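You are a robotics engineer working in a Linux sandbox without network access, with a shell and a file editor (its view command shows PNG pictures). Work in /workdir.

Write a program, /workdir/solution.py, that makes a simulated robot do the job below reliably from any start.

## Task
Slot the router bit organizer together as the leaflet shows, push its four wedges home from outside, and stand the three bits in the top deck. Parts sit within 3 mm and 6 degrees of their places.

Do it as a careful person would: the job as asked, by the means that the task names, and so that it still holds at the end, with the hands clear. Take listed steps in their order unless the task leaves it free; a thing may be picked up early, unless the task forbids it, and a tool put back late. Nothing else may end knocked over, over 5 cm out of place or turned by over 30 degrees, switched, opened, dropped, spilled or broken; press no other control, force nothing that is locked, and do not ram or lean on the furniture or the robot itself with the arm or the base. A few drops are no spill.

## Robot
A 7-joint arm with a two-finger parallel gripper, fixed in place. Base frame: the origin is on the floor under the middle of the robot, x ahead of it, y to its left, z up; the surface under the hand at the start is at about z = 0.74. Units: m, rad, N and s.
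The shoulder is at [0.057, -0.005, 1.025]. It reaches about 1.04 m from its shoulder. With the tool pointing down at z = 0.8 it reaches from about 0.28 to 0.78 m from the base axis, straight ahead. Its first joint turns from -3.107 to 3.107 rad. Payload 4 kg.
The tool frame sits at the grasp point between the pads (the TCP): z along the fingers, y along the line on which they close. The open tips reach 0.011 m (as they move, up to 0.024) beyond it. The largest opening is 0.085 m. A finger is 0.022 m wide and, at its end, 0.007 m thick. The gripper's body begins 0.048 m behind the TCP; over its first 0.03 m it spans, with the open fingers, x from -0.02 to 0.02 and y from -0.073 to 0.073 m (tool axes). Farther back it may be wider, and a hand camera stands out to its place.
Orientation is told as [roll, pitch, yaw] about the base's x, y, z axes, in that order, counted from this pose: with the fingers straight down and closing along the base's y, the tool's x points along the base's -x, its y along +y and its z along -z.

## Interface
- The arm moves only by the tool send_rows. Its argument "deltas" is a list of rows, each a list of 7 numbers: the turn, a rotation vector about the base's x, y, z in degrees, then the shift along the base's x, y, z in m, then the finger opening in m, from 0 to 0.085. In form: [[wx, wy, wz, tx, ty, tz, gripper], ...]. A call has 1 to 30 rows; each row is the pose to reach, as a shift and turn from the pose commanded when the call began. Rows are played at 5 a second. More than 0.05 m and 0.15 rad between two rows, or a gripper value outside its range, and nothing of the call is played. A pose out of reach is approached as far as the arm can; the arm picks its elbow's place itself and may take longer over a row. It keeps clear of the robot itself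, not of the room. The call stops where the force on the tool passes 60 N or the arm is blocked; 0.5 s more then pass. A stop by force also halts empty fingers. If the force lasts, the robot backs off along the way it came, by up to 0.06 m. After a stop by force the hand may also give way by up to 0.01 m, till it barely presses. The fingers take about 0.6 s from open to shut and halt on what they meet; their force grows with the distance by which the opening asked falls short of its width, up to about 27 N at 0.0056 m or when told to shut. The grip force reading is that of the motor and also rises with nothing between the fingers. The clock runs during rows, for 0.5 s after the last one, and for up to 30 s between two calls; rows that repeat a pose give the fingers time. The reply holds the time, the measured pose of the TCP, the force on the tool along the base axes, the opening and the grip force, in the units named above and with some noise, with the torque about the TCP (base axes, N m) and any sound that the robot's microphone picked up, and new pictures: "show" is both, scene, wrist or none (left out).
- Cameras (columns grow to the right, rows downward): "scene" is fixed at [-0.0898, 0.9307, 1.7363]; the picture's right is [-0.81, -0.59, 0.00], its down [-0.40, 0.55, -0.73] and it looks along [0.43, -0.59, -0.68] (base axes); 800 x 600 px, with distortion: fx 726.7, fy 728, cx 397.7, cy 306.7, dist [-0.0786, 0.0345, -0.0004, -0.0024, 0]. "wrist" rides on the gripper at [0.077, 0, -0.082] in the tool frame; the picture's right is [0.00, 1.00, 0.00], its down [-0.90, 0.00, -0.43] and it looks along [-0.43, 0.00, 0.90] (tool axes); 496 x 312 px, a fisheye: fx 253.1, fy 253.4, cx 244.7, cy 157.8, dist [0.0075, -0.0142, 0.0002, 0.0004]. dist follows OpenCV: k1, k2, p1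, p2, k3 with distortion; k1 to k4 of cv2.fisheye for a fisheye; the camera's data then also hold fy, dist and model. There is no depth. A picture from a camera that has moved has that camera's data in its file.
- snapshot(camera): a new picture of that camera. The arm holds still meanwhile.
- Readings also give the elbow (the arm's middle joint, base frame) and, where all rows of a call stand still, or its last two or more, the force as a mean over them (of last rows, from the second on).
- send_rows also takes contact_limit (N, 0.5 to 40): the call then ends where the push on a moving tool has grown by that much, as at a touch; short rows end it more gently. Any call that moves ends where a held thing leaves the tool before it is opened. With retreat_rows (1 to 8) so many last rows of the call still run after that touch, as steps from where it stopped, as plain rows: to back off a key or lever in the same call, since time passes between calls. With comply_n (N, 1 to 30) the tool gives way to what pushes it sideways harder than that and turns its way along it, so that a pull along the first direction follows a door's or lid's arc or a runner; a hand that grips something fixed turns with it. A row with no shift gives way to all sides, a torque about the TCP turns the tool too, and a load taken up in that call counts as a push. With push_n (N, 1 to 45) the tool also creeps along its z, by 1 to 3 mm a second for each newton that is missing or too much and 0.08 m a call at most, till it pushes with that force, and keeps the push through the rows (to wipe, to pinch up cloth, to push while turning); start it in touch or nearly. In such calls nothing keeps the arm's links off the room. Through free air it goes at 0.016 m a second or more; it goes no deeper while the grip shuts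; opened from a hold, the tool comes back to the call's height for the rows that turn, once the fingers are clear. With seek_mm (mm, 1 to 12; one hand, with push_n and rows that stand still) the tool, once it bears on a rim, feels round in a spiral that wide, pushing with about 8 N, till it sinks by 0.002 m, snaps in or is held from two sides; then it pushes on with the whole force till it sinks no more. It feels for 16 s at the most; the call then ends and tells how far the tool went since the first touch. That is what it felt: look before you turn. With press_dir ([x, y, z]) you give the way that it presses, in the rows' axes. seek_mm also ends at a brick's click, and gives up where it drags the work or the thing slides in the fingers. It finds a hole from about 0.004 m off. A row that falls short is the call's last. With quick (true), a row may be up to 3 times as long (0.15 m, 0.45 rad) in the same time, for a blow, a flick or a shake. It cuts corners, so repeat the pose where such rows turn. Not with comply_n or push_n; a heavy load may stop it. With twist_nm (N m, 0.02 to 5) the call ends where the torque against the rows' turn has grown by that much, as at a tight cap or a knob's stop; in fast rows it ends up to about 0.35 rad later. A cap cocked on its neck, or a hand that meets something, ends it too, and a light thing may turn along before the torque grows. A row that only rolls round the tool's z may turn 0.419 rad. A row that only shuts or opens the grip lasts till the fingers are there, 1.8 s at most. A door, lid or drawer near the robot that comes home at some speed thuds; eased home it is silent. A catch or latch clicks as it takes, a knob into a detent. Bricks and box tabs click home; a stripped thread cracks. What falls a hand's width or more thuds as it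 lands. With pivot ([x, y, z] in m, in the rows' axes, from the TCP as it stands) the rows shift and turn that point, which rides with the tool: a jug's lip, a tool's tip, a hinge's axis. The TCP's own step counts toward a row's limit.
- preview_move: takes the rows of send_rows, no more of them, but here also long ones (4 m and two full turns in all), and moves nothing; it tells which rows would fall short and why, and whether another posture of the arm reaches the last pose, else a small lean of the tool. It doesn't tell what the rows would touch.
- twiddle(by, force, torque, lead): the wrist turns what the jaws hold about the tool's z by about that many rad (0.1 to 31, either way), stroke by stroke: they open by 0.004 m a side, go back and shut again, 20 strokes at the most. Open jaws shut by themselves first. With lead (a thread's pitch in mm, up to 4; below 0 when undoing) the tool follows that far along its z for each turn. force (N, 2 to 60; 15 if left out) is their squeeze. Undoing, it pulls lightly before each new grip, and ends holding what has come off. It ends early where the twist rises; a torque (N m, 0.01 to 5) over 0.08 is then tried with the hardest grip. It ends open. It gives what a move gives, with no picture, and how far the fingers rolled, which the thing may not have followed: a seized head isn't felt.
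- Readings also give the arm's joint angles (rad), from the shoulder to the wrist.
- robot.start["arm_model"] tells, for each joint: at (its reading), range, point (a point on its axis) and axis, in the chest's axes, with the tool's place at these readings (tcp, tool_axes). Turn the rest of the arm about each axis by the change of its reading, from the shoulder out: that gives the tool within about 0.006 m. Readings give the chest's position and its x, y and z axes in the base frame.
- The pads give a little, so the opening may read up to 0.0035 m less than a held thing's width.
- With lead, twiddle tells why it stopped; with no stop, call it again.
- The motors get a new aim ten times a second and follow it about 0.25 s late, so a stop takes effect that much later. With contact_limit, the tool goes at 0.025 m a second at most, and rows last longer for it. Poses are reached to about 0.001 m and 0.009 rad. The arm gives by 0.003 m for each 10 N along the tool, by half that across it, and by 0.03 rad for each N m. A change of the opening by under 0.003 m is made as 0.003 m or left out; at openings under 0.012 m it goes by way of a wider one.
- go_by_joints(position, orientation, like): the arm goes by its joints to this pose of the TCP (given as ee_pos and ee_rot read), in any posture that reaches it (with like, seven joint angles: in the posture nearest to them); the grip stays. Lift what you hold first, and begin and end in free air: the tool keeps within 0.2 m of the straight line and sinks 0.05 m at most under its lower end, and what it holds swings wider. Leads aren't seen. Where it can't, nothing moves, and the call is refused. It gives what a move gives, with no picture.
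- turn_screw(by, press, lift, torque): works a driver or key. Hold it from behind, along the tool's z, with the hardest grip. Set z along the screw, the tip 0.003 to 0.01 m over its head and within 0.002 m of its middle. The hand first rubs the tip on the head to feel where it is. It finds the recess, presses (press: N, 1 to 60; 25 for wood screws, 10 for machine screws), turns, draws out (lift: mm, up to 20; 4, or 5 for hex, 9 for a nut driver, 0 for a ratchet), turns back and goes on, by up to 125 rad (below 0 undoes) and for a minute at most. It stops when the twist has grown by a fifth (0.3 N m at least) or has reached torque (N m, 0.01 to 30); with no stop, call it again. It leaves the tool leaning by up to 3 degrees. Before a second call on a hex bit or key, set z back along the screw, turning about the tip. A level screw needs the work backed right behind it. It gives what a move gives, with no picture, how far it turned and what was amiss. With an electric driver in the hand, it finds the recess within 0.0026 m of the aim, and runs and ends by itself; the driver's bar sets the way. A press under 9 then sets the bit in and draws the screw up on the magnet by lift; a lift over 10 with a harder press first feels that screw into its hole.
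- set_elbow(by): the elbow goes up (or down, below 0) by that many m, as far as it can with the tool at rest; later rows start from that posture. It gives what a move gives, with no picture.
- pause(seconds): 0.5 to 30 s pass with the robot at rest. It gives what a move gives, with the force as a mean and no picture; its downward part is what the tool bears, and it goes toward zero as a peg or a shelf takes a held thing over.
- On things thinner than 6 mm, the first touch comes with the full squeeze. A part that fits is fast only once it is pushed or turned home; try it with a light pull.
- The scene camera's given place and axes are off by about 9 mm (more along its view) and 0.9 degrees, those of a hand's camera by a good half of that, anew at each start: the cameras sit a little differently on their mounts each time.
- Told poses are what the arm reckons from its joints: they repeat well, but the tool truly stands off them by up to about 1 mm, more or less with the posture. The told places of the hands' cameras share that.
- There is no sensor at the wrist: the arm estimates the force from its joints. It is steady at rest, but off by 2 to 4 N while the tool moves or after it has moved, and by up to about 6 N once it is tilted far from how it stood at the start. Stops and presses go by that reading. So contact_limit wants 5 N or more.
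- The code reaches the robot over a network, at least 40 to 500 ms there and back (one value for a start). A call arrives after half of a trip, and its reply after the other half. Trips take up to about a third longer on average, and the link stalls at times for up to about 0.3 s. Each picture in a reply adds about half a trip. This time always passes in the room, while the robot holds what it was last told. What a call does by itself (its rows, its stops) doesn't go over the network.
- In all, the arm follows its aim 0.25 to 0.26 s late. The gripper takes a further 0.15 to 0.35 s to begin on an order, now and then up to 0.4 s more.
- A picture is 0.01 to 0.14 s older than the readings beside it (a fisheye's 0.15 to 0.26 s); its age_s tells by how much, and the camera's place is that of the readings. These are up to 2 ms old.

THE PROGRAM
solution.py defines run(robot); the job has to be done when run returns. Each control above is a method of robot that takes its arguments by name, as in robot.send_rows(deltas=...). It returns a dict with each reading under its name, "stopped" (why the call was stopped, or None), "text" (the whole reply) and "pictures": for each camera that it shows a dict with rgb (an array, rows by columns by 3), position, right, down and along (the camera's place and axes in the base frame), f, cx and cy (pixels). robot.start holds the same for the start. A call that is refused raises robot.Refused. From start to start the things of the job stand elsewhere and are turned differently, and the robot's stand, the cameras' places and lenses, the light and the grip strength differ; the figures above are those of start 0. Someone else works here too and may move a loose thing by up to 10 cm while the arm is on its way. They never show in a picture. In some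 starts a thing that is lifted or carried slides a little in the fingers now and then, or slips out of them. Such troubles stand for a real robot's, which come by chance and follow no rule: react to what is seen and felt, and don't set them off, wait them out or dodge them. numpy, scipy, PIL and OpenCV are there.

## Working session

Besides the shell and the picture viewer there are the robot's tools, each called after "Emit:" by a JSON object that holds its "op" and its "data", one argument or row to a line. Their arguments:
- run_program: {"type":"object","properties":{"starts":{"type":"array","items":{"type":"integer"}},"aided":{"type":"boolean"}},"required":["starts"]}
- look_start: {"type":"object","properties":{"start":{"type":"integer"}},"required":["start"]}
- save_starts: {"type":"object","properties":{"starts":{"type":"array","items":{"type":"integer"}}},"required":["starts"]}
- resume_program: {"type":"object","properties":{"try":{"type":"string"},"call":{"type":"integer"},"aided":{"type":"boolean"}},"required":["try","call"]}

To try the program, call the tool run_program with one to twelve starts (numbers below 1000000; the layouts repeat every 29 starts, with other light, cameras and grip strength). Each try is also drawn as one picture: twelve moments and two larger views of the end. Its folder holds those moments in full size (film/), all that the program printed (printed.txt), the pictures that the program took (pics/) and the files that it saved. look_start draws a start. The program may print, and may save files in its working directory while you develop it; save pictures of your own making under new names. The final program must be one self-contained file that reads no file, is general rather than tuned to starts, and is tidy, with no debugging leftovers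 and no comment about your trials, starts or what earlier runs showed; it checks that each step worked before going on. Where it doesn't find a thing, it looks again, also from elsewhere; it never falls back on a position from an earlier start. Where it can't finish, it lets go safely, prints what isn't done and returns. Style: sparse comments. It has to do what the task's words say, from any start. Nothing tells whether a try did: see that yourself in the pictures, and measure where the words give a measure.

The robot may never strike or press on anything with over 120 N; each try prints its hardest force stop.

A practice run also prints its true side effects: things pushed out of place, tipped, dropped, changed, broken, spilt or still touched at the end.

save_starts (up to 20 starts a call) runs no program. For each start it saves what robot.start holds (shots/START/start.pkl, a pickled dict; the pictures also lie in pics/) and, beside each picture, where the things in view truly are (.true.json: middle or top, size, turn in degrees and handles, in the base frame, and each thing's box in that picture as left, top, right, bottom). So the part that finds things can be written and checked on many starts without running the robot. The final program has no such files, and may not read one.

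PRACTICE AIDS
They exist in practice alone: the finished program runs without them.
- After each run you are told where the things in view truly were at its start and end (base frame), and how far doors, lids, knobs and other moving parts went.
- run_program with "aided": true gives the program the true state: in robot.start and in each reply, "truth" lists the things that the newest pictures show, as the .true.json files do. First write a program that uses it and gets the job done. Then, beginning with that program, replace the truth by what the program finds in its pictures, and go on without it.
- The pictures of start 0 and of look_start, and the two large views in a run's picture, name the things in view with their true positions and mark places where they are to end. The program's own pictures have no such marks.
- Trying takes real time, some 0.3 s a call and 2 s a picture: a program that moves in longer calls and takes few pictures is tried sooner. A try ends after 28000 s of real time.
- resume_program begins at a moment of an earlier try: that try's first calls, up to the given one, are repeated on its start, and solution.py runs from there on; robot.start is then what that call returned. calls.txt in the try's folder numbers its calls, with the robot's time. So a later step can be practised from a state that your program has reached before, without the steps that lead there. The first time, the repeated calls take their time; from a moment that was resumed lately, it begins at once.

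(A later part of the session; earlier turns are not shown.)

View /workdir/v/a.jpg

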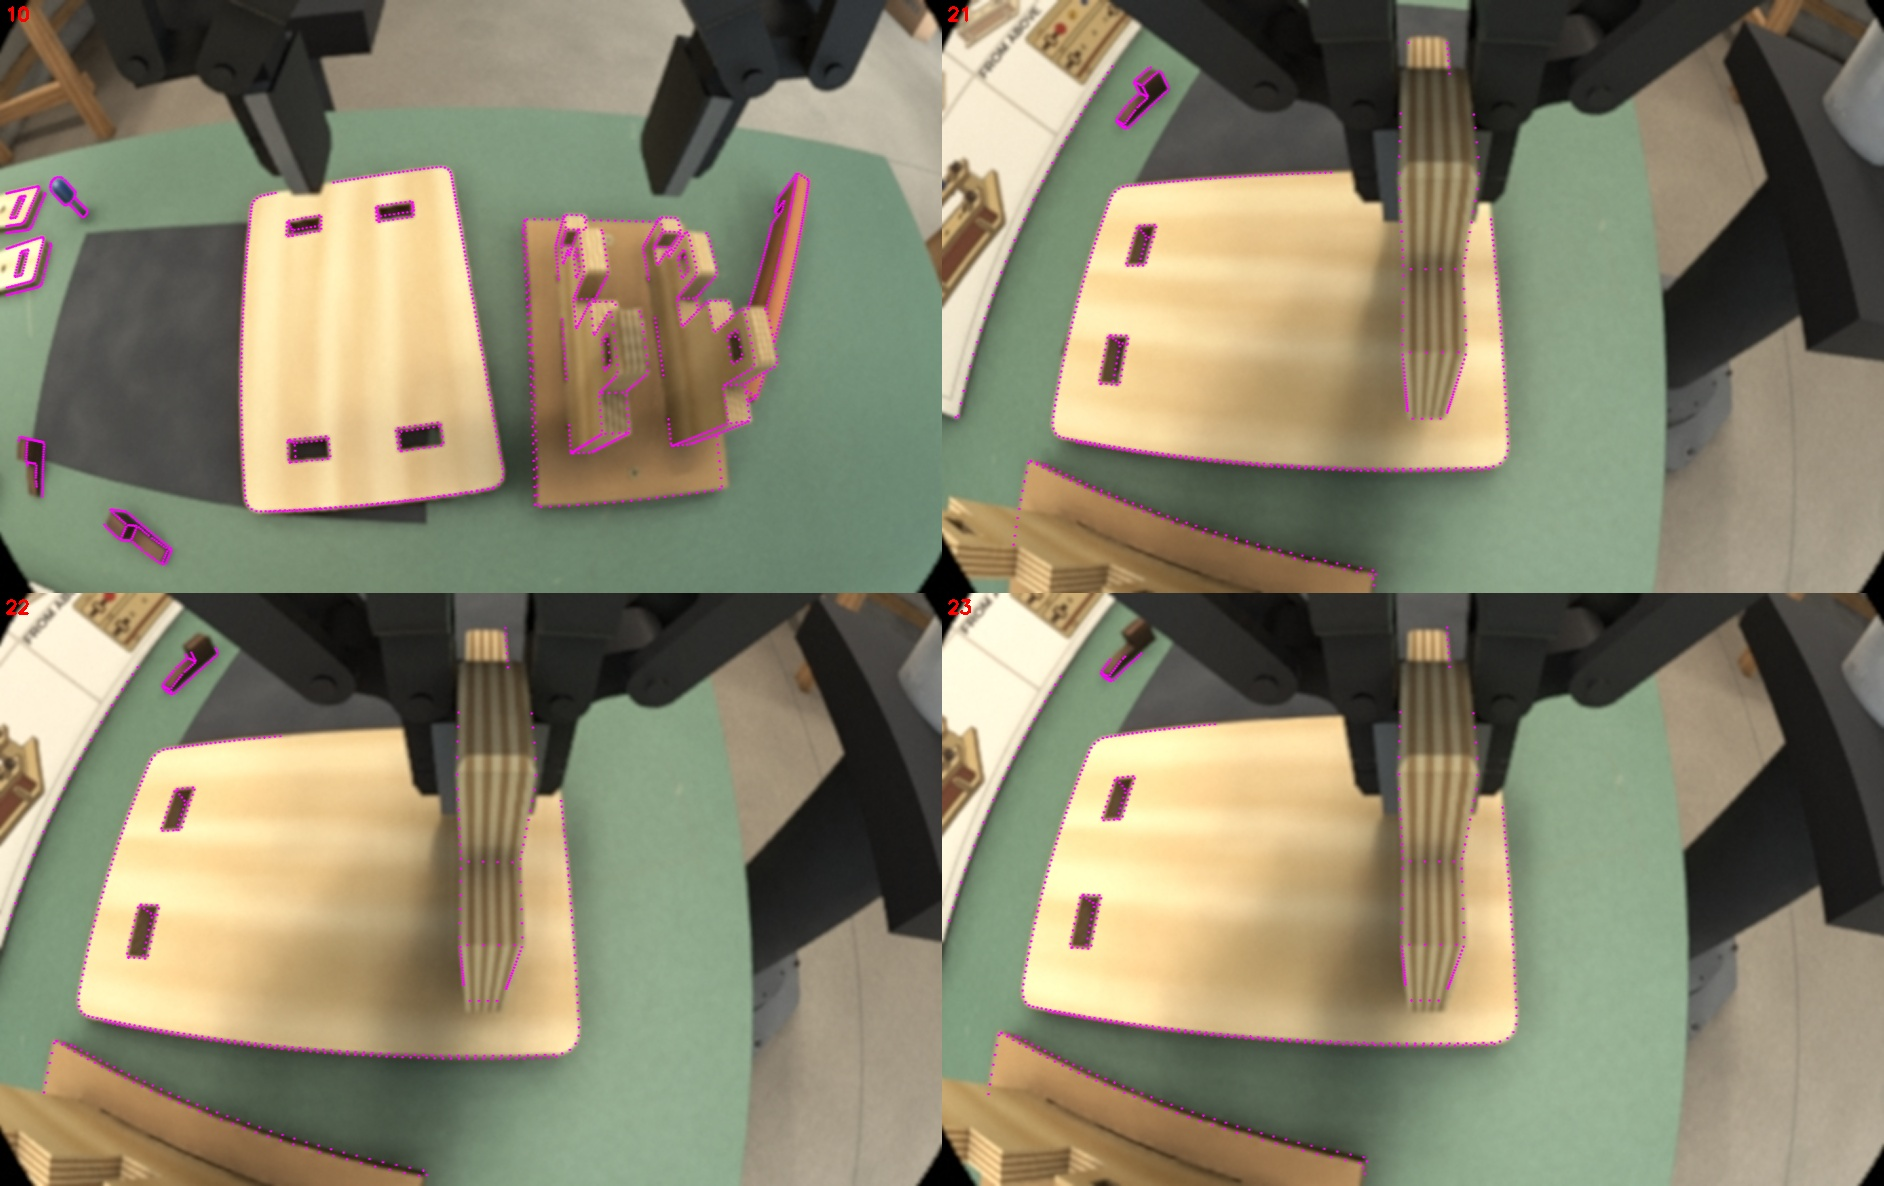

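```bash
cd /workdir; ls; wc -l src/*.py hook.py dev.py rv.py; cat src/a_base.py src/b_shapes.py src/c_camera.py
```

```text
build.py
cal0.npy
cal0.py
cal0b.npy
colours.pkl
dev.py
ex2.py
ex3.py
ex4.py
geo.py
hook.py
k0.py
m1.py
mont.py
o1.txt
o2.txt
p1.py
p2.py
p3.py
p4.py
p5.py
p6.py
pics
r1.py
runs
rv.py
sheet.py
shots
show.py
solution.py
src
start0
t1.py
tr.py
v
   74 src/a_base.py
  142 src/b_shapes.py
   72 src/c_camera.py
  188 src/d_fit.py
   74 src/e_parts.py
  196 src/f_find.py
  133 src/g_arm.py
  214 src/h_plan.py
  374 src/j_job.py
   67 hook.py
   49 dev.py
   20 rv.py
 1603 total
import itertools

import cv2
import numpy as np
from scipy import ndimage
from scipy.spatial import cKDTree

MM = 1e-3
DEG = np.pi / 180
EX, EY, EZ = np.eye(3)


# ---------------------------------------------------------------- poses

def rotation(vector):
    return cv2.Rodrigues(np.array(vector, float))[0]


def rotvec(matrix):
    return cv2.Rodrigues(np.ascontiguousarray(matrix[:3, :3]))[0].ravel()


def pose(position=(0, 0, 0), matrix=None):
    T = np.eye(4)
    T[:3, 3] = position
    if matrix is not None:
        T[:3, :3] = matrix
    return T


def turn(axis, angle):
    return pose(matrix=rotation(np.asarray(axis) * angle))


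def shift(x=0.0, y=0.0, z=0.0):
    return pose((x, y, z))


def flat(x, y, z, yaw):
    return pose((x, y, z), rotation(EZ * yaw))


def inverse(T):
    return pose(-T[:3, :3].T @ T[:3, 3], T[:3, :3].T)


def apply(T, points):
    return np.asarray(points) @ T[:3, :3].T + T[:3, 3]


def twist(six):
    return pose(six[:3], rotation(six[3:6]))


def untwist(T):
    return np.r_[T[:3, 3], rotvec(T)]


def heading(T):
    return np.arctan2(T[1, 0], T[0, 0])


def wrap(angle):
    return (angle + np.pi) % (2 * np.pi) - np.pi


def unit(v):
    return v / (np.linalg.norm(v, axis=-1, keepdims=True) + 1e-12)


def apart(A, B):
    """Distance and angle between two poses."""
    six = untwist(inverse(A) @ B)
    return np.linalg.norm(six[:3]), np.linalg.norm(six[3:])


# ---------------------------------------------------------------- shapes

def rectangle(x, y, width, height, radius=0.0):
    """Counter-clockwise outline."""
    points = []
    for k, (sx, sy) in enumerate([(1, 1), (-1, 1), (-1, -1), (1, -1)]):
        cx, cy = x + sx * (width / 2 - radius), y + sy * (height / 2 - radius)
        for a in (np.linspace(0, 90, 5) if radius else [0]):
            points.append((cx + radius * np.cos((90 * k + a) * DEG), cy + radius * np.sin((90 * k + a) * DEG)))
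    return points


def circle(x, y, radius):
    return [(x + radius * np.cos(a), y + radius * np.sin(a)) for a in np.arange(12) * 30 * DEG]


class Prism:
    """An outline with holes (mm) in two of a part's axes, extruded along the third."""
    CELL = 0.25 * MM

    def __init__(self, outline, holes, axes, low, high, spacing=3.0):
        self.axes = list(axes)
        rings = [np.array(outline, float) * MM] + [np.array(h, float)[::-1] * MM for h in holes]
        self.low = np.r_[rings[0].min(0), low * MM]
        self.high = np.r_[rings[0].max(0), high * MM]
        size = ((self.high - self.low)[:2] / self.CELL).astype(int) + 2
        self.solid = np.zeros(size[::-1], np.uint8)
        for k, ring in enumerate(rings):
            corners = np.round((ring - self.low[:2]) / self.CELL * 16).astype(np.int32)
            cv2.fillPoly(self.solid, [corners], int(k == 0), shift=4)
        self.solid = cv2.erode(self.solid, np.ones((3, 3), np.uint8), borderValue=0).astype(bool)
        back = np.argsort(self.axes)
        self.points, self.tangents, self.normals, self.others = (
            np.array(column)[:, back] for column in zip(*self._edges(rings, spacing * MM)))
        self.corners = np.array(list(itertools.product(*zip(self.low, self.high))))[:, back]
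        u, v, w = (np.linspace(a, b, int((b - a) / spacing / 1.4 / MM) + 2) for a, b in zip(self.low, self.high))
        faces = np.stack(np.meshgrid(u, v, w[[0, -1]]), -1).reshape(-1, 3)
        rim = np.vstack(rings + [p[:2] for p in self.points[:, self.axes] if p[2] == self.low[2]])
        self.cloud = np.vstack([faces[self._inside(faces)], *(np.c_[rim, np.full(len(rim), z)] for z in w)])[:, back]

    def _edges(self, rings, spacing):
        def along(length):
            n = max(1, int(round(length / spacing)))
            margin = min(0.5, 1.5 * MM / length)
            return np.linspace(margin, 1 - margin, n) if n > 1 else [0.5]

        low, high = self.low[2], self.high[2]
        for ring in rings:
            steps = np.roll(ring, -1, 0) - ring
            outward = np.c_[unit(steps)[:, ::-1] * [1, -1], np.zeros(len(ring))]
            for k, step in enumerate(steps):
                for t in along(np.linalg.norm(step)):
                    for level, face in ((low, -EZ), (high, EZ)):
                        yield np.r_[ring[k] + t * step, level], np.r_[unit(step), 0], face, outward[k]
                if outward[k] @ outward[k - 1] < 0.7:
                    for t in along(high - low):
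                        yield np.r_[ring[k], low + t * (high - low)], EZ, outward[k], outward[k - 1]

    def edges(self, eye):
        sight = eye - self.points
        seen = ((sight * self.normals).sum(1) > 0) | ((sight * self.others).sum(1) > 0)
        return self.points[seen], self.tangents[seen]

    def _inside(self, q):
        cell = np.round((q[..., :2] - self.low[:2]) / self.CELL).astype(int)
        rows, columns = self.solid.shape
        return self.solid[cell[..., 1].clip(0, rows - 1), cell[..., 0].clip(0, columns - 1)]

    def hides(self, points, eye):
        a = points[:, self.axes]
        d = eye[self.axes] - a
        d[np.abs(d) < 1e-9] = 1e-9
        skin = 0.1 * MM
        t0, t1 = (self.low + skin - a) / d, (self.high - skin - a) / d
        enter = np.maximum(np.minimum(t0, t1).max(1), 0.4 * MM / np.linalg.norm(d, axis=1))
        leave = np.minimum(np.maximum(t0, t1).min(1), 1)
        hit = enter < leave
        if hit.any():
            t = enter[hit, None] + (leave - enter)[hit, None] * np.linspace(0, 1, 20) ** 1.5
            hit[hit] = self._inside(a[hit, None] + t[..., None] * d[hit, None]).any(1)
        return hit


def block(x, y, z):
    return Prism([(x[0], y[0]), (x[1], y[0]), (x[1], y[1]), (x[0], y[1])], [], (0, 1, 2), *z, spacing=6.0)


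class Turned:
    """A solid of revolution about z, from (radius, height) pairs in mm, rising."""

    def __init__(self, profile):
        self.profile = np.array(profile, float) * MM
        reach = self.profile[:, 0].max()
        self.corners = np.array(list(itertools.product((-reach, reach), (-reach, reach), self.profile[[0, -1], 1])))
        levels = np.r_[self.profile[:, 1], np.arange(*self.profile[[0, -1], 1], 3 * MM)]
        radii = np.r_[self.profile[:, 0], np.interp(levels[len(self.profile):], *self.profile.T[::-1])]
        self.cloud = np.array([(x, y, z) for r, z in zip(radii, levels) for x, y in circle(0, 0, r)])

    def edges(self, eye):
        points, tangents = [], []
        away, toward = np.hypot(*eye[:2]) + 1e-9, np.arctan2(eye[1], eye[0])
        steps = np.diff(self.profile, axis=0)
        normals = unit(steps)[:, ::-1] * [1, -1]
        for (r0, z0), (dr, dz), (nr, nz) in zip(self.profile, steps, normals):
            n = max(1, int(np.hypot(dr, dz) / (2 * MM)))
            for t in (np.arange(n) + 0.5) / n:
                r, z = r0 + t * dr, z0 + t * dz
                grazing = (r - nz * (eye[2] - z) / nr) / away if abs(nr) > 0.05 else 2
                if abs(grazing) < 0.9:
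                    for a in toward + np.arccos(grazing) * np.array([1, -1]):
                        points.append((r * np.cos(a), r * np.sin(a), z))
                        tangents.append(unit(np.array([dr * np.cos(a), dr * np.sin(a), dz])))
        for (r, z), before, after in zip(self.profile[1:], normals, normals[1:]):
            for a in np.linspace(0, 2 * np.pi, max(12, int(r * 2500)), endpoint=False):
                facing = [nr * (away * np.cos(a - toward) - r) + nz * (eye[2] - z) > 0 for nr, nz in (before, after)]
                if facing[0] != facing[1] or (facing[0] and before @ after < 0.5):
                    points.append((r * np.cos(a), r * np.sin(a), z))
                    tangents.append((-np.sin(a), np.cos(a), 0))
        return np.reshape(points, (-1, 3)), np.reshape(tangents, (-1, 3))

    def hides(self, points, eye):
        steps = np.geomspace(1.0, 60, 24)[None, :, None] * MM
        q = points[:, None] + steps * unit(eye - points)[:, None]
        radius = np.interp(q[..., 2], self.profile[:, 1], self.profile[:, 0], left=0, right=0)
        return (np.hypot(q[..., 0], q[..., 1]) < radius - 0.3 * MM).any(1)


class Placed:
    """A solid at a pose within its body."""

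    def __init__(self, solid, T):
        self.solid, self.pose, self.back = solid, T, inverse(T)
        self.corners, self.cloud = apply(T, solid.corners), apply(T, solid.cloud)

    def edges(self, eye):
        points, tangents = self.solid.edges(apply(self.back, eye))
        return apply(self.pose, points), tangents @ self.pose[:3, :3].T

    def hides(self, points, eye):
        return self.solid.hides(apply(self.back, points), apply(self.back, eye))


# ---------------------------------------------------------------- pictures

class View:
    """One picture with its camera; `mount` is the shared correction of the camera's told pose."""

    def __init__(self, picture, mount):
        self.rgb = np.asarray(picture['rgb'])
        u, _, vt = np.linalg.svd(np.array([picture[k] for k in ('right', 'down', 'along')], float).T)
        self.told = pose(picture['position'], u @ vt)
        self.focal = np.array([picture['f'], picture.get('fy', picture['f'])], float)
        self.centre = np.array([picture['cx'], picture['cy']], float)
        self.dist = np.r_[picture.get('dist', []), np.zeros(5)][:5]
        self.fisheye = picture.get('model') == 'fisheye'
        self.mount = mount
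        self.hand = None
        self.covers = []
        self.tints = self.sights = None
        self.masks = {}
        self.smooth = cv2.GaussianBlur(self.rgb.astype(np.float32), (0, 0), 0.6)

    @property
    def pose(self):
        return self.told @ twist(self.mount)

    def pixels(self, q):
        """Pixels of points given in the camera's frame."""
        k = self.dist
        if self.fisheye:
            r = np.hypot(q[..., 0], q[..., 1]) + 1e-12
            t = np.arctan2(r, q[..., 2])
            t2 = np.minimum(t * t, 2.0)
            m = q[..., :2] * (t * (1 + t2 * (k[0] + t2 * (k[1] + t2 * (k[2] + t2 * k[3])))) / r)[..., None]
        else:
            x, y = np.moveaxis(q[..., :2] / np.maximum(q[..., 2:], 1e-3), -1, 0).clip(-1.5, 1.5)
            r2 = x * x + y * y
            d = 1 + r2 * (k[0] + r2 * (k[1] + r2 * k[4]))
            m = np.stack([x * d + 2 * k[2] * x * y + k[3] * (r2 + 2 * x * x),
                          y * d + k[2] * (r2 + 2 * y * y) + 2 * k[3] * x * y], -1)
        return m * self.focal + self.centre

    def project(self, points):
        return self.pixels(apply(inverse(self.pose), points))

    def rays(self, uv):
        def lift(m):
            if not self.fisheye:
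                return unit(np.concatenate([m, np.ones_like(m[..., :1])], -1))
            t = np.linalg.norm(m, axis=-1, keepdims=True)
            return np.concatenate([unit(m) * np.sin(t), np.cos(t)], -1)

        uv = np.asarray(uv, float)
        m = (uv - self.centre) / self.focal
        for _ in range(5):
            m = m + (uv - self.pixels(lift(m))) / self.focal
        return lift(m) @ self.pose[:3, :3].T

    def on_level(self, uv, z):
        eye, d = self.pose[:3, 3], self.rays(uv)
        return eye + d * ((z - eye[2]) / np.minimum(d[..., 2:], -1e-3))

    def within(self, uv, margin=3):
        size = np.array(self.rgb.shape[1::-1])
        inside = ((uv >= margin) & (uv < size - 1 - margin)).all(-1)
        return inside & (np.linalg.norm((uv - self.centre) / self.focal, axis=-1) < 1.0)

    def sample(self, uv, image=None):
        image = self.smooth if image is None else image
        grid = uv.reshape(len(uv), -1, 2).astype(np.float32)
        values = cv2.remap(image, grid, None, cv2.INTER_LINEAR, borderMode=cv2.BORDER_REPLICATE)
        return values.reshape(uv.shape[:-1] + image.shape[2:])
```

```bash
cd /workdir; cat src/d_fit.py src/e_parts.py
```

```text
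# ---------------------------------------------------------------- fitting shapes to edges

class Body:
    def __init__(self, kind, solids, T=None):
        self.kind, self.solids = kind, solids
        self.pose = np.eye(4) if T is None else T
        corners = np.vstack([s.corners for s in solids])
        self.low, self.high = corners.min(0), corners.max(0)

    @property
    def middle(self):
        return apply(self.pose, (self.low + self.high) / 2)

    @property
    def radius(self):
        return np.linalg.norm(self.high - self.low) / 2

    @property
    def cloud(self):
        return apply(self.pose, np.vstack([s.cloud for s in self.solids]))

    def at(self, T):
        return Body(self.kind, self.solids, T)

    def hides(self, points, eye):
        sight = unit(points - eye)
        near = np.linalg.norm(np.cross(sight, self.middle - eye), axis=1) < self.radius
        hit = np.zeros(len(points), bool)
        if near.any():
            back = inverse(self.pose)
            local, eye = apply(back, points[near]), apply(back, eye)
            hit[near] = np.any([s.hides(local, eye) for s in self.solids], 0)
        return hit


def group(bodies):
    """One rigid body in the frame of the first."""
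    back = inverse(bodies[0].pose)
    return Body(bodies[0].kind, [Placed(s, back @ b.pose) for b in bodies for s in b.solids], bodies[0].pose)


def unhidden(view, points, others):
    seen = view.within(view.project(points))
    eye = view.pose[:3, 3]
    for other in [*others, *view.covers]:
        if seen.any():
            seen[seen] = ~other.hides(points[seen], eye)
    return seen


def outline(body, view, others=()):
    """The body's visible edge points (own frame), their pixels and the edges' normals in the picture."""
    eye = apply(inverse(body.pose), view.pose[:3, 3])
    points, tangents = (np.concatenate(c) for c in zip(*[s.edges(eye) for s in body.solids]))
    seen = unhidden(view, apply(body.pose, points), [body] + [o for o in others if o is not body])
    points, tangents = points[seen], tangents[seen]
    uv = view.project(apply(body.pose, points))
    along = view.project(apply(body.pose, points + tangents * MM)) - uv
    length = np.linalg.norm(along, axis=1)
    keep = length > 0.3 * np.median(length) if len(length) else length > 0
    return points[keep], uv[keep], unit(along[keep])[:, ::-1] * [1, -1]


def room_between(uv, normals):
    """For each edge point, how far off the next parallel edge runs (px)."""
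    _, near = cKDTree(uv).query(uv, min(14, len(uv)))
    offset = uv[near] - uv[:, None]
    across = np.abs((offset * normals[:, None]).sum(-1))
    parallel = np.abs((normals[near] * normals[:, None]).sum(-1)) > 0.9
    beside = (np.linalg.norm(offset, axis=-1) ** 2 - across ** 2 < 16) & (across > 0.4)
    return np.where(parallel & beside, across, 20).min(1)


def edge_profiles(view, uv, normals, reach):
    """Strength of the picture's edges along each normal, and their step in brightness."""
    offsets = np.arange(-reach - 1, reach + 1.01, 0.5)
    line = uv[:, None] + offsets[None, :, None] * normals[:, None]
    side = normals[:, None, ::-1] * [1, -1]
    colour = sum(view.sample(line + side * s) for s in (-1, 0, 1)) / 3
    slope = colour[:, 2:] - colour[:, :-2]
    light = slope.mean(-1)
    strength = np.sqrt(light ** 2 + 3 * ((slope - light[..., None]) ** 2).sum(-1))
    return offsets[1:-1], strength, light


def find_edges(view, uv, normals, reach):
    offsets, strength, light = edge_profiles(view, uv, normals, np.ceil(reach.max() * 2) / 2)
    mid = strength[:, 1:-1]
    off = np.abs(offsets[1:-1]) / reach[:, None]
    peak = (mid >= strength[:, :-2]) & (mid > strength[:, 2:]) & (mid > 2.0) & (off < 1)
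    score = np.where(peak, np.sqrt(mid) * np.exp(-off ** 2), 0)
    k, rows = score.argmax(1) + 1, np.arange(len(uv))
    a, b, c = strength[rows, k - 1], strength[rows, k], strength[rows, k + 1]
    offset = offsets[k] + 0.25 * (a - c) / np.minimum(a - 2 * b + c, -1e-6)
    found = score.max(1) > 0
    return np.where(found, offset, 0), np.where(found, b, 0), light[rows, k]


class Fit:
    """Moves bodies, and on request the cameras' mount, until their edges lie on those in the views.

    `spreads` holds each body's prior standard deviations (own frame: shifts, then turns).
    """
    SHAKE = np.r_[[0.25 * MM] * 3, [0.03 * DEG] * 3, 0.4]

    def __init__(self, bodies, spreads, views, others=(), mount_spreads=None, reaches=(5, 3, 2, 1.5)):
        self.bodies, self.views, self.others = bodies, views, [*bodies, *others]
        self.first = [b.pose.copy() for b in bodies]
        self.mount = views[0].mount
        self.first_mount = self.mount.copy()
        self.shaken = np.zeros((len(views), 7))
        self.calibrating = mount_spreads is not None
        self.prior = np.diag(np.r_[np.ravel(spreads), mount_spreads if self.calibrating else np.full(6, 1e-7),
                                   np.tile(self.SHAKE, len(views))] ** -2.0)
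        for reach in reaches:
            self._measure(reach)
            for k in range(3):
                self._step(max(0.5, reach / (2.0 + k)))
        self._judge()

    def _camera(self, j):
        return self.views[j].pose @ twist(self.shaken[j])

    def _measure(self, reach):
        self.marks = []
        for (i, body), (j, view) in itertools.product(enumerate(self.bodies), enumerate(self.views)):
            points, uv, normals = outline(body, view, self.others)
            if len(points) < 6:
                continue
            uv, J, index = self._slopes(i, j, points, normals)
            doubt = np.sqrt(J ** 2 @ (1 / np.diag(self.prior)[index[:-1]]))
            offset, strength, light = find_edges(view, uv, normals, np.minimum(reach, 1 + 2.2 * doubt))
            room = room_between(uv, normals)
            noise = np.sqrt(0.3 ** 2 + (2.5 / (strength + 1e-3)) ** 2 + np.where(room < 4.5, room / 2.5, 0) ** 2)
            # Neighbouring points of one edge share their errors.
            noise = noise * max(1.0, (len(points) / 25) ** 0.35)
            self.marks.append((i, j, points, uv + offset[:, None] * normals, normals, noise, strength,
                               np.tanh(light / 30)))

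    def _slopes(self, i, j, points, normals):
        """The points' pixels, how these move along the normals with the unknowns, and which unknowns those are."""
        seat = inverse(self._camera(j)) @ self.bodies[i].pose
        q = apply(seat, points)
        uv = self.views[j].pixels(q)
        slope = np.stack([((self.views[j].pixels(q + e * 1e-5) - uv) * normals).sum(1) / 1e-5 for e in np.eye(3)], 1)
        own = slope @ seat[:3, :3]
        camera = -np.c_[slope, np.cross(q, slope)]
        n = 6 * len(self.bodies)
        index = np.r_[6 * i:6 * i + 6, n:n + 6, n + 6 + 7 * j:n + 13 + 7 * j]
        return uv, np.c_[own, np.cross(points, own), camera, camera], index

    def _misses(self, mark):
        i, j, points, target, normals, _, _, glare = mark
        uv, J, index = self._slopes(i, j, points, normals)
        return ((uv - target) * normals).sum(1) - glare * self.shaken[j, 6], np.c_[J, -glare], index

    def _step(self, tolerance):
        n = 6 * len(self.bodies)
        state = np.r_[np.ravel([untwist(inverse(T) @ b.pose) for T, b in zip(self.first, self.bodies)]),
                      self.mount - self.first_mount, self.shaken.ravel()]
        H, g = self.prior.copy(), self.prior @ state
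        for mark in self.marks:
            miss, J, index = self._misses(mark)
            weight = (1 + (miss / tolerance) ** 2) ** -2 / mark[5] ** 2
            H[np.ix_(index, index)] += J.T @ (J * weight[:, None])
            g[index] += J.T @ (miss * weight)
        scale = np.diag(H) ** -0.5
        self.covariance = np.linalg.inv(H * np.outer(scale, scale)) * np.outer(scale, scale)
        change = -self.covariance @ g
        for i, body in enumerate(self.bodies):
            body.pose = body.pose @ twist(change[6 * i:6 * i + 6])
        if self.calibrating:
            self.mount += change[n:n + 6]
        self.shaken += change[n + 6:].reshape(-1, 7)

    def _judge(self):
        """Per body and view: how many edge points were in sight, and how many lie on a clear edge."""
        self.sighted = np.zeros((len(self.bodies), len(self.views)))
        self.matched = self.sighted.copy()
        for mark in self.marks:
            miss = self._misses(mark)[0]
            self.sighted[mark[:2]] = len(miss)
            self.matched[mark[:2]] = ((np.abs(miss) < 1.0) & (mark[6] > 3.5)).sum()
        self.support = self.matched.sum(1) / np.maximum(self.sighted.sum(1), 1)
        n = 6 * len(self.bodies)
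        self.errors = np.sqrt(np.diag(self.covariance)[:n]).reshape(-1, 6)


# ---------------------------------------------------------------- the kit (mm)

TABLE = 0.74
CHEEK_X, RAIL_Y = 75.0, -52.75
POSTS = [(-28.4, 36.0), (31.0, 70.0)]


def peg(middle, width, foot, end):
    """Outline of a chamfered tenon or post, from its foot round its end and back."""
    side = np.sign(end - foot)
    half = [(width / 2, foot), (width / 2, end - 2 * side), (width / 2 - 2, end)]
    return [(middle + side * y, z) for y, z in half] + [(middle - side * y, z) for y, z in half[::-1]]


def notch(middle, edge, depth):
    side = np.sign(edge - depth)
    return [(middle + side * y, z) for y, z in [(6.5, edge), (6.5, depth), (-6.5, depth), (-6.5, edge)]]


SHANK = Turned([(0, 0), (4, 0), (4, 26), (0, 26)])
SHAPES = {
    'floor': [Prism(rectangle(0, 0, 218, 148, 8),
                    [rectangle(x, y, 13, 25) for x in (-CHEEK_X, CHEEK_X) for y in (-32, 32)], (0, 1, 2), -12, 0)],
    'cheek': [Prism([(-69.5, 0), *peg(-32, 24, 0, -11), *peg(32, 24, 0, -11), (61.5, 0), (61.5, 70),
                     *peg(31, 26, 70, 100), (1.6, 70), (1.6, 36), *peg(-28.4, 26, 36, 66), *notch(RAIL_Y, 36, 18),
                     (-69.5, 36)], [rectangle(y, z + 16.2, 13, 9.8) for y, z in POSTS], (1, 2, 0), -6, 6)],
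    'rail': [Prism([(-100, 0), *notch(-CHEEK_X, 0, 17.5), *notch(CHEEK_X, 0, 17.5), (100, 0), (100, 35), (-100, 35)],
                   [], (0, 2, 1), -6, 6)],
    'deck': [Prism(rectangle(0, 0, 208, 46, 5), [rectangle(x, 0, 13, 27) for x in (-CHEEK_X, CHEEK_X)]
                   + [circle(x, 0, 4.5) for x in (-42, 0, 42)], (0, 1, 2), 0, 12)],
    'wedge': [Prism([(-22, 0), (22, 0), (22, 18.5), (20.5, 20), (4.3, 20), (4.3, 8), (-8, 8), (-22, 5)],
                    [], (0, 2, 1), -6, 6, spacing=2)],
    'red bit': [SHANK, Turned([(0, 26), (12.5, 26), (12.5, 44), (0, 44)])],
    'yellow bit': [SHANK, Turned([(0, 26), (9.5, 26), (9.5, 40), (0.5, 50), (0, 50)])],
    'blue bit': [SHANK, Turned([(0, 26), (8, 26), (8, 44), (7.4, 47), (5.7, 49.7), (3, 51.4), (0, 52)])],
    'rack': [Prism(rectangle(0, 0, 110, 181), [], (0, 1, 2), 0, 14, spacing=5)],
    'block': [Prism(rectangle(0, 0, 166, 32), [], (0, 1, 2), 0, 30, spacing=4)],
    'leaflet': [Prism([(-96, 2), (54, 2), (54, 264)], [], (1, 2, 0), -210, 210, spacing=8)],
}


def part(kind, T=None):
    return Body(kind, SHAPES[kind], T)


BITS = ['red bit', 'yellow bit', 'blue bit']
HALF_TURNS = [np.eye(4), turn(EZ, np.pi)]
SYMMETRIES = {'rail': HALF_TURNS, 'deck': HALF_TURNS + [T @ shift(z=12 * MM) @ turn(EX, np.pi) for T in HALF_TURNS],
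              **{bit: [turn(EZ, a * DEG) for a in range(0, 360, 15)] for bit in BITS}}


class Slot:
    """A part's place on the floor plate, the way it goes in and the places it bears on."""

    def __init__(self, name, kind, position, travel, parents=(), yaw=0.0, way=-EZ, seat=0.0):
        self.name, self.kind, self.parents = name, kind, parents
        self.place = flat(*np.array(position) * MM, yaw)
        self.way, self.travel, self.seat = np.array(way, float), travel * MM, seat * MM
        self.body = None


def leaflet_steps():
    """The slots in the leaflet's order; those of one step may go in any order."""
    cheeks = [Slot(f'{side} cheek', 'cheek', (x, 0, 0), 11) for side, x in (('left', -CHEEK_X), ('right', CHEEK_X))]
    rail = Slot('rail', 'rail', (0, RAIL_Y, 0.5), 36, cheeks)
    decks = [Slot(f'{level} deck', 'deck', (0, y, z), 30, cheeks) for level, (y, z) in zip(('lower', 'top'), POSTS)]
    wedges = [[Slot(f'{level} wedge of the {cheek.name}', 'wedge', (side * (CHEEK_X + 1.7), y, z + 12), 26.3, [cheek],
                    yaw=(side < 0) * np.pi, way=-side * EX) for cheek, side in zip(cheeks, (-1, 1))]
              for level, (y, z) in zip(('lower', 'top'), POSTS)]
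    bits = [Slot(kind, kind, (x, POSTS[1][0], POSTS[1][1] + 12 - 26), 26, decks[1:], seat=26)
            for kind, x in zip(BITS, (-42, 0, 42))]
    return [cheeks, [rail], decks[:1], decks[1:], *wedges, bits]
```

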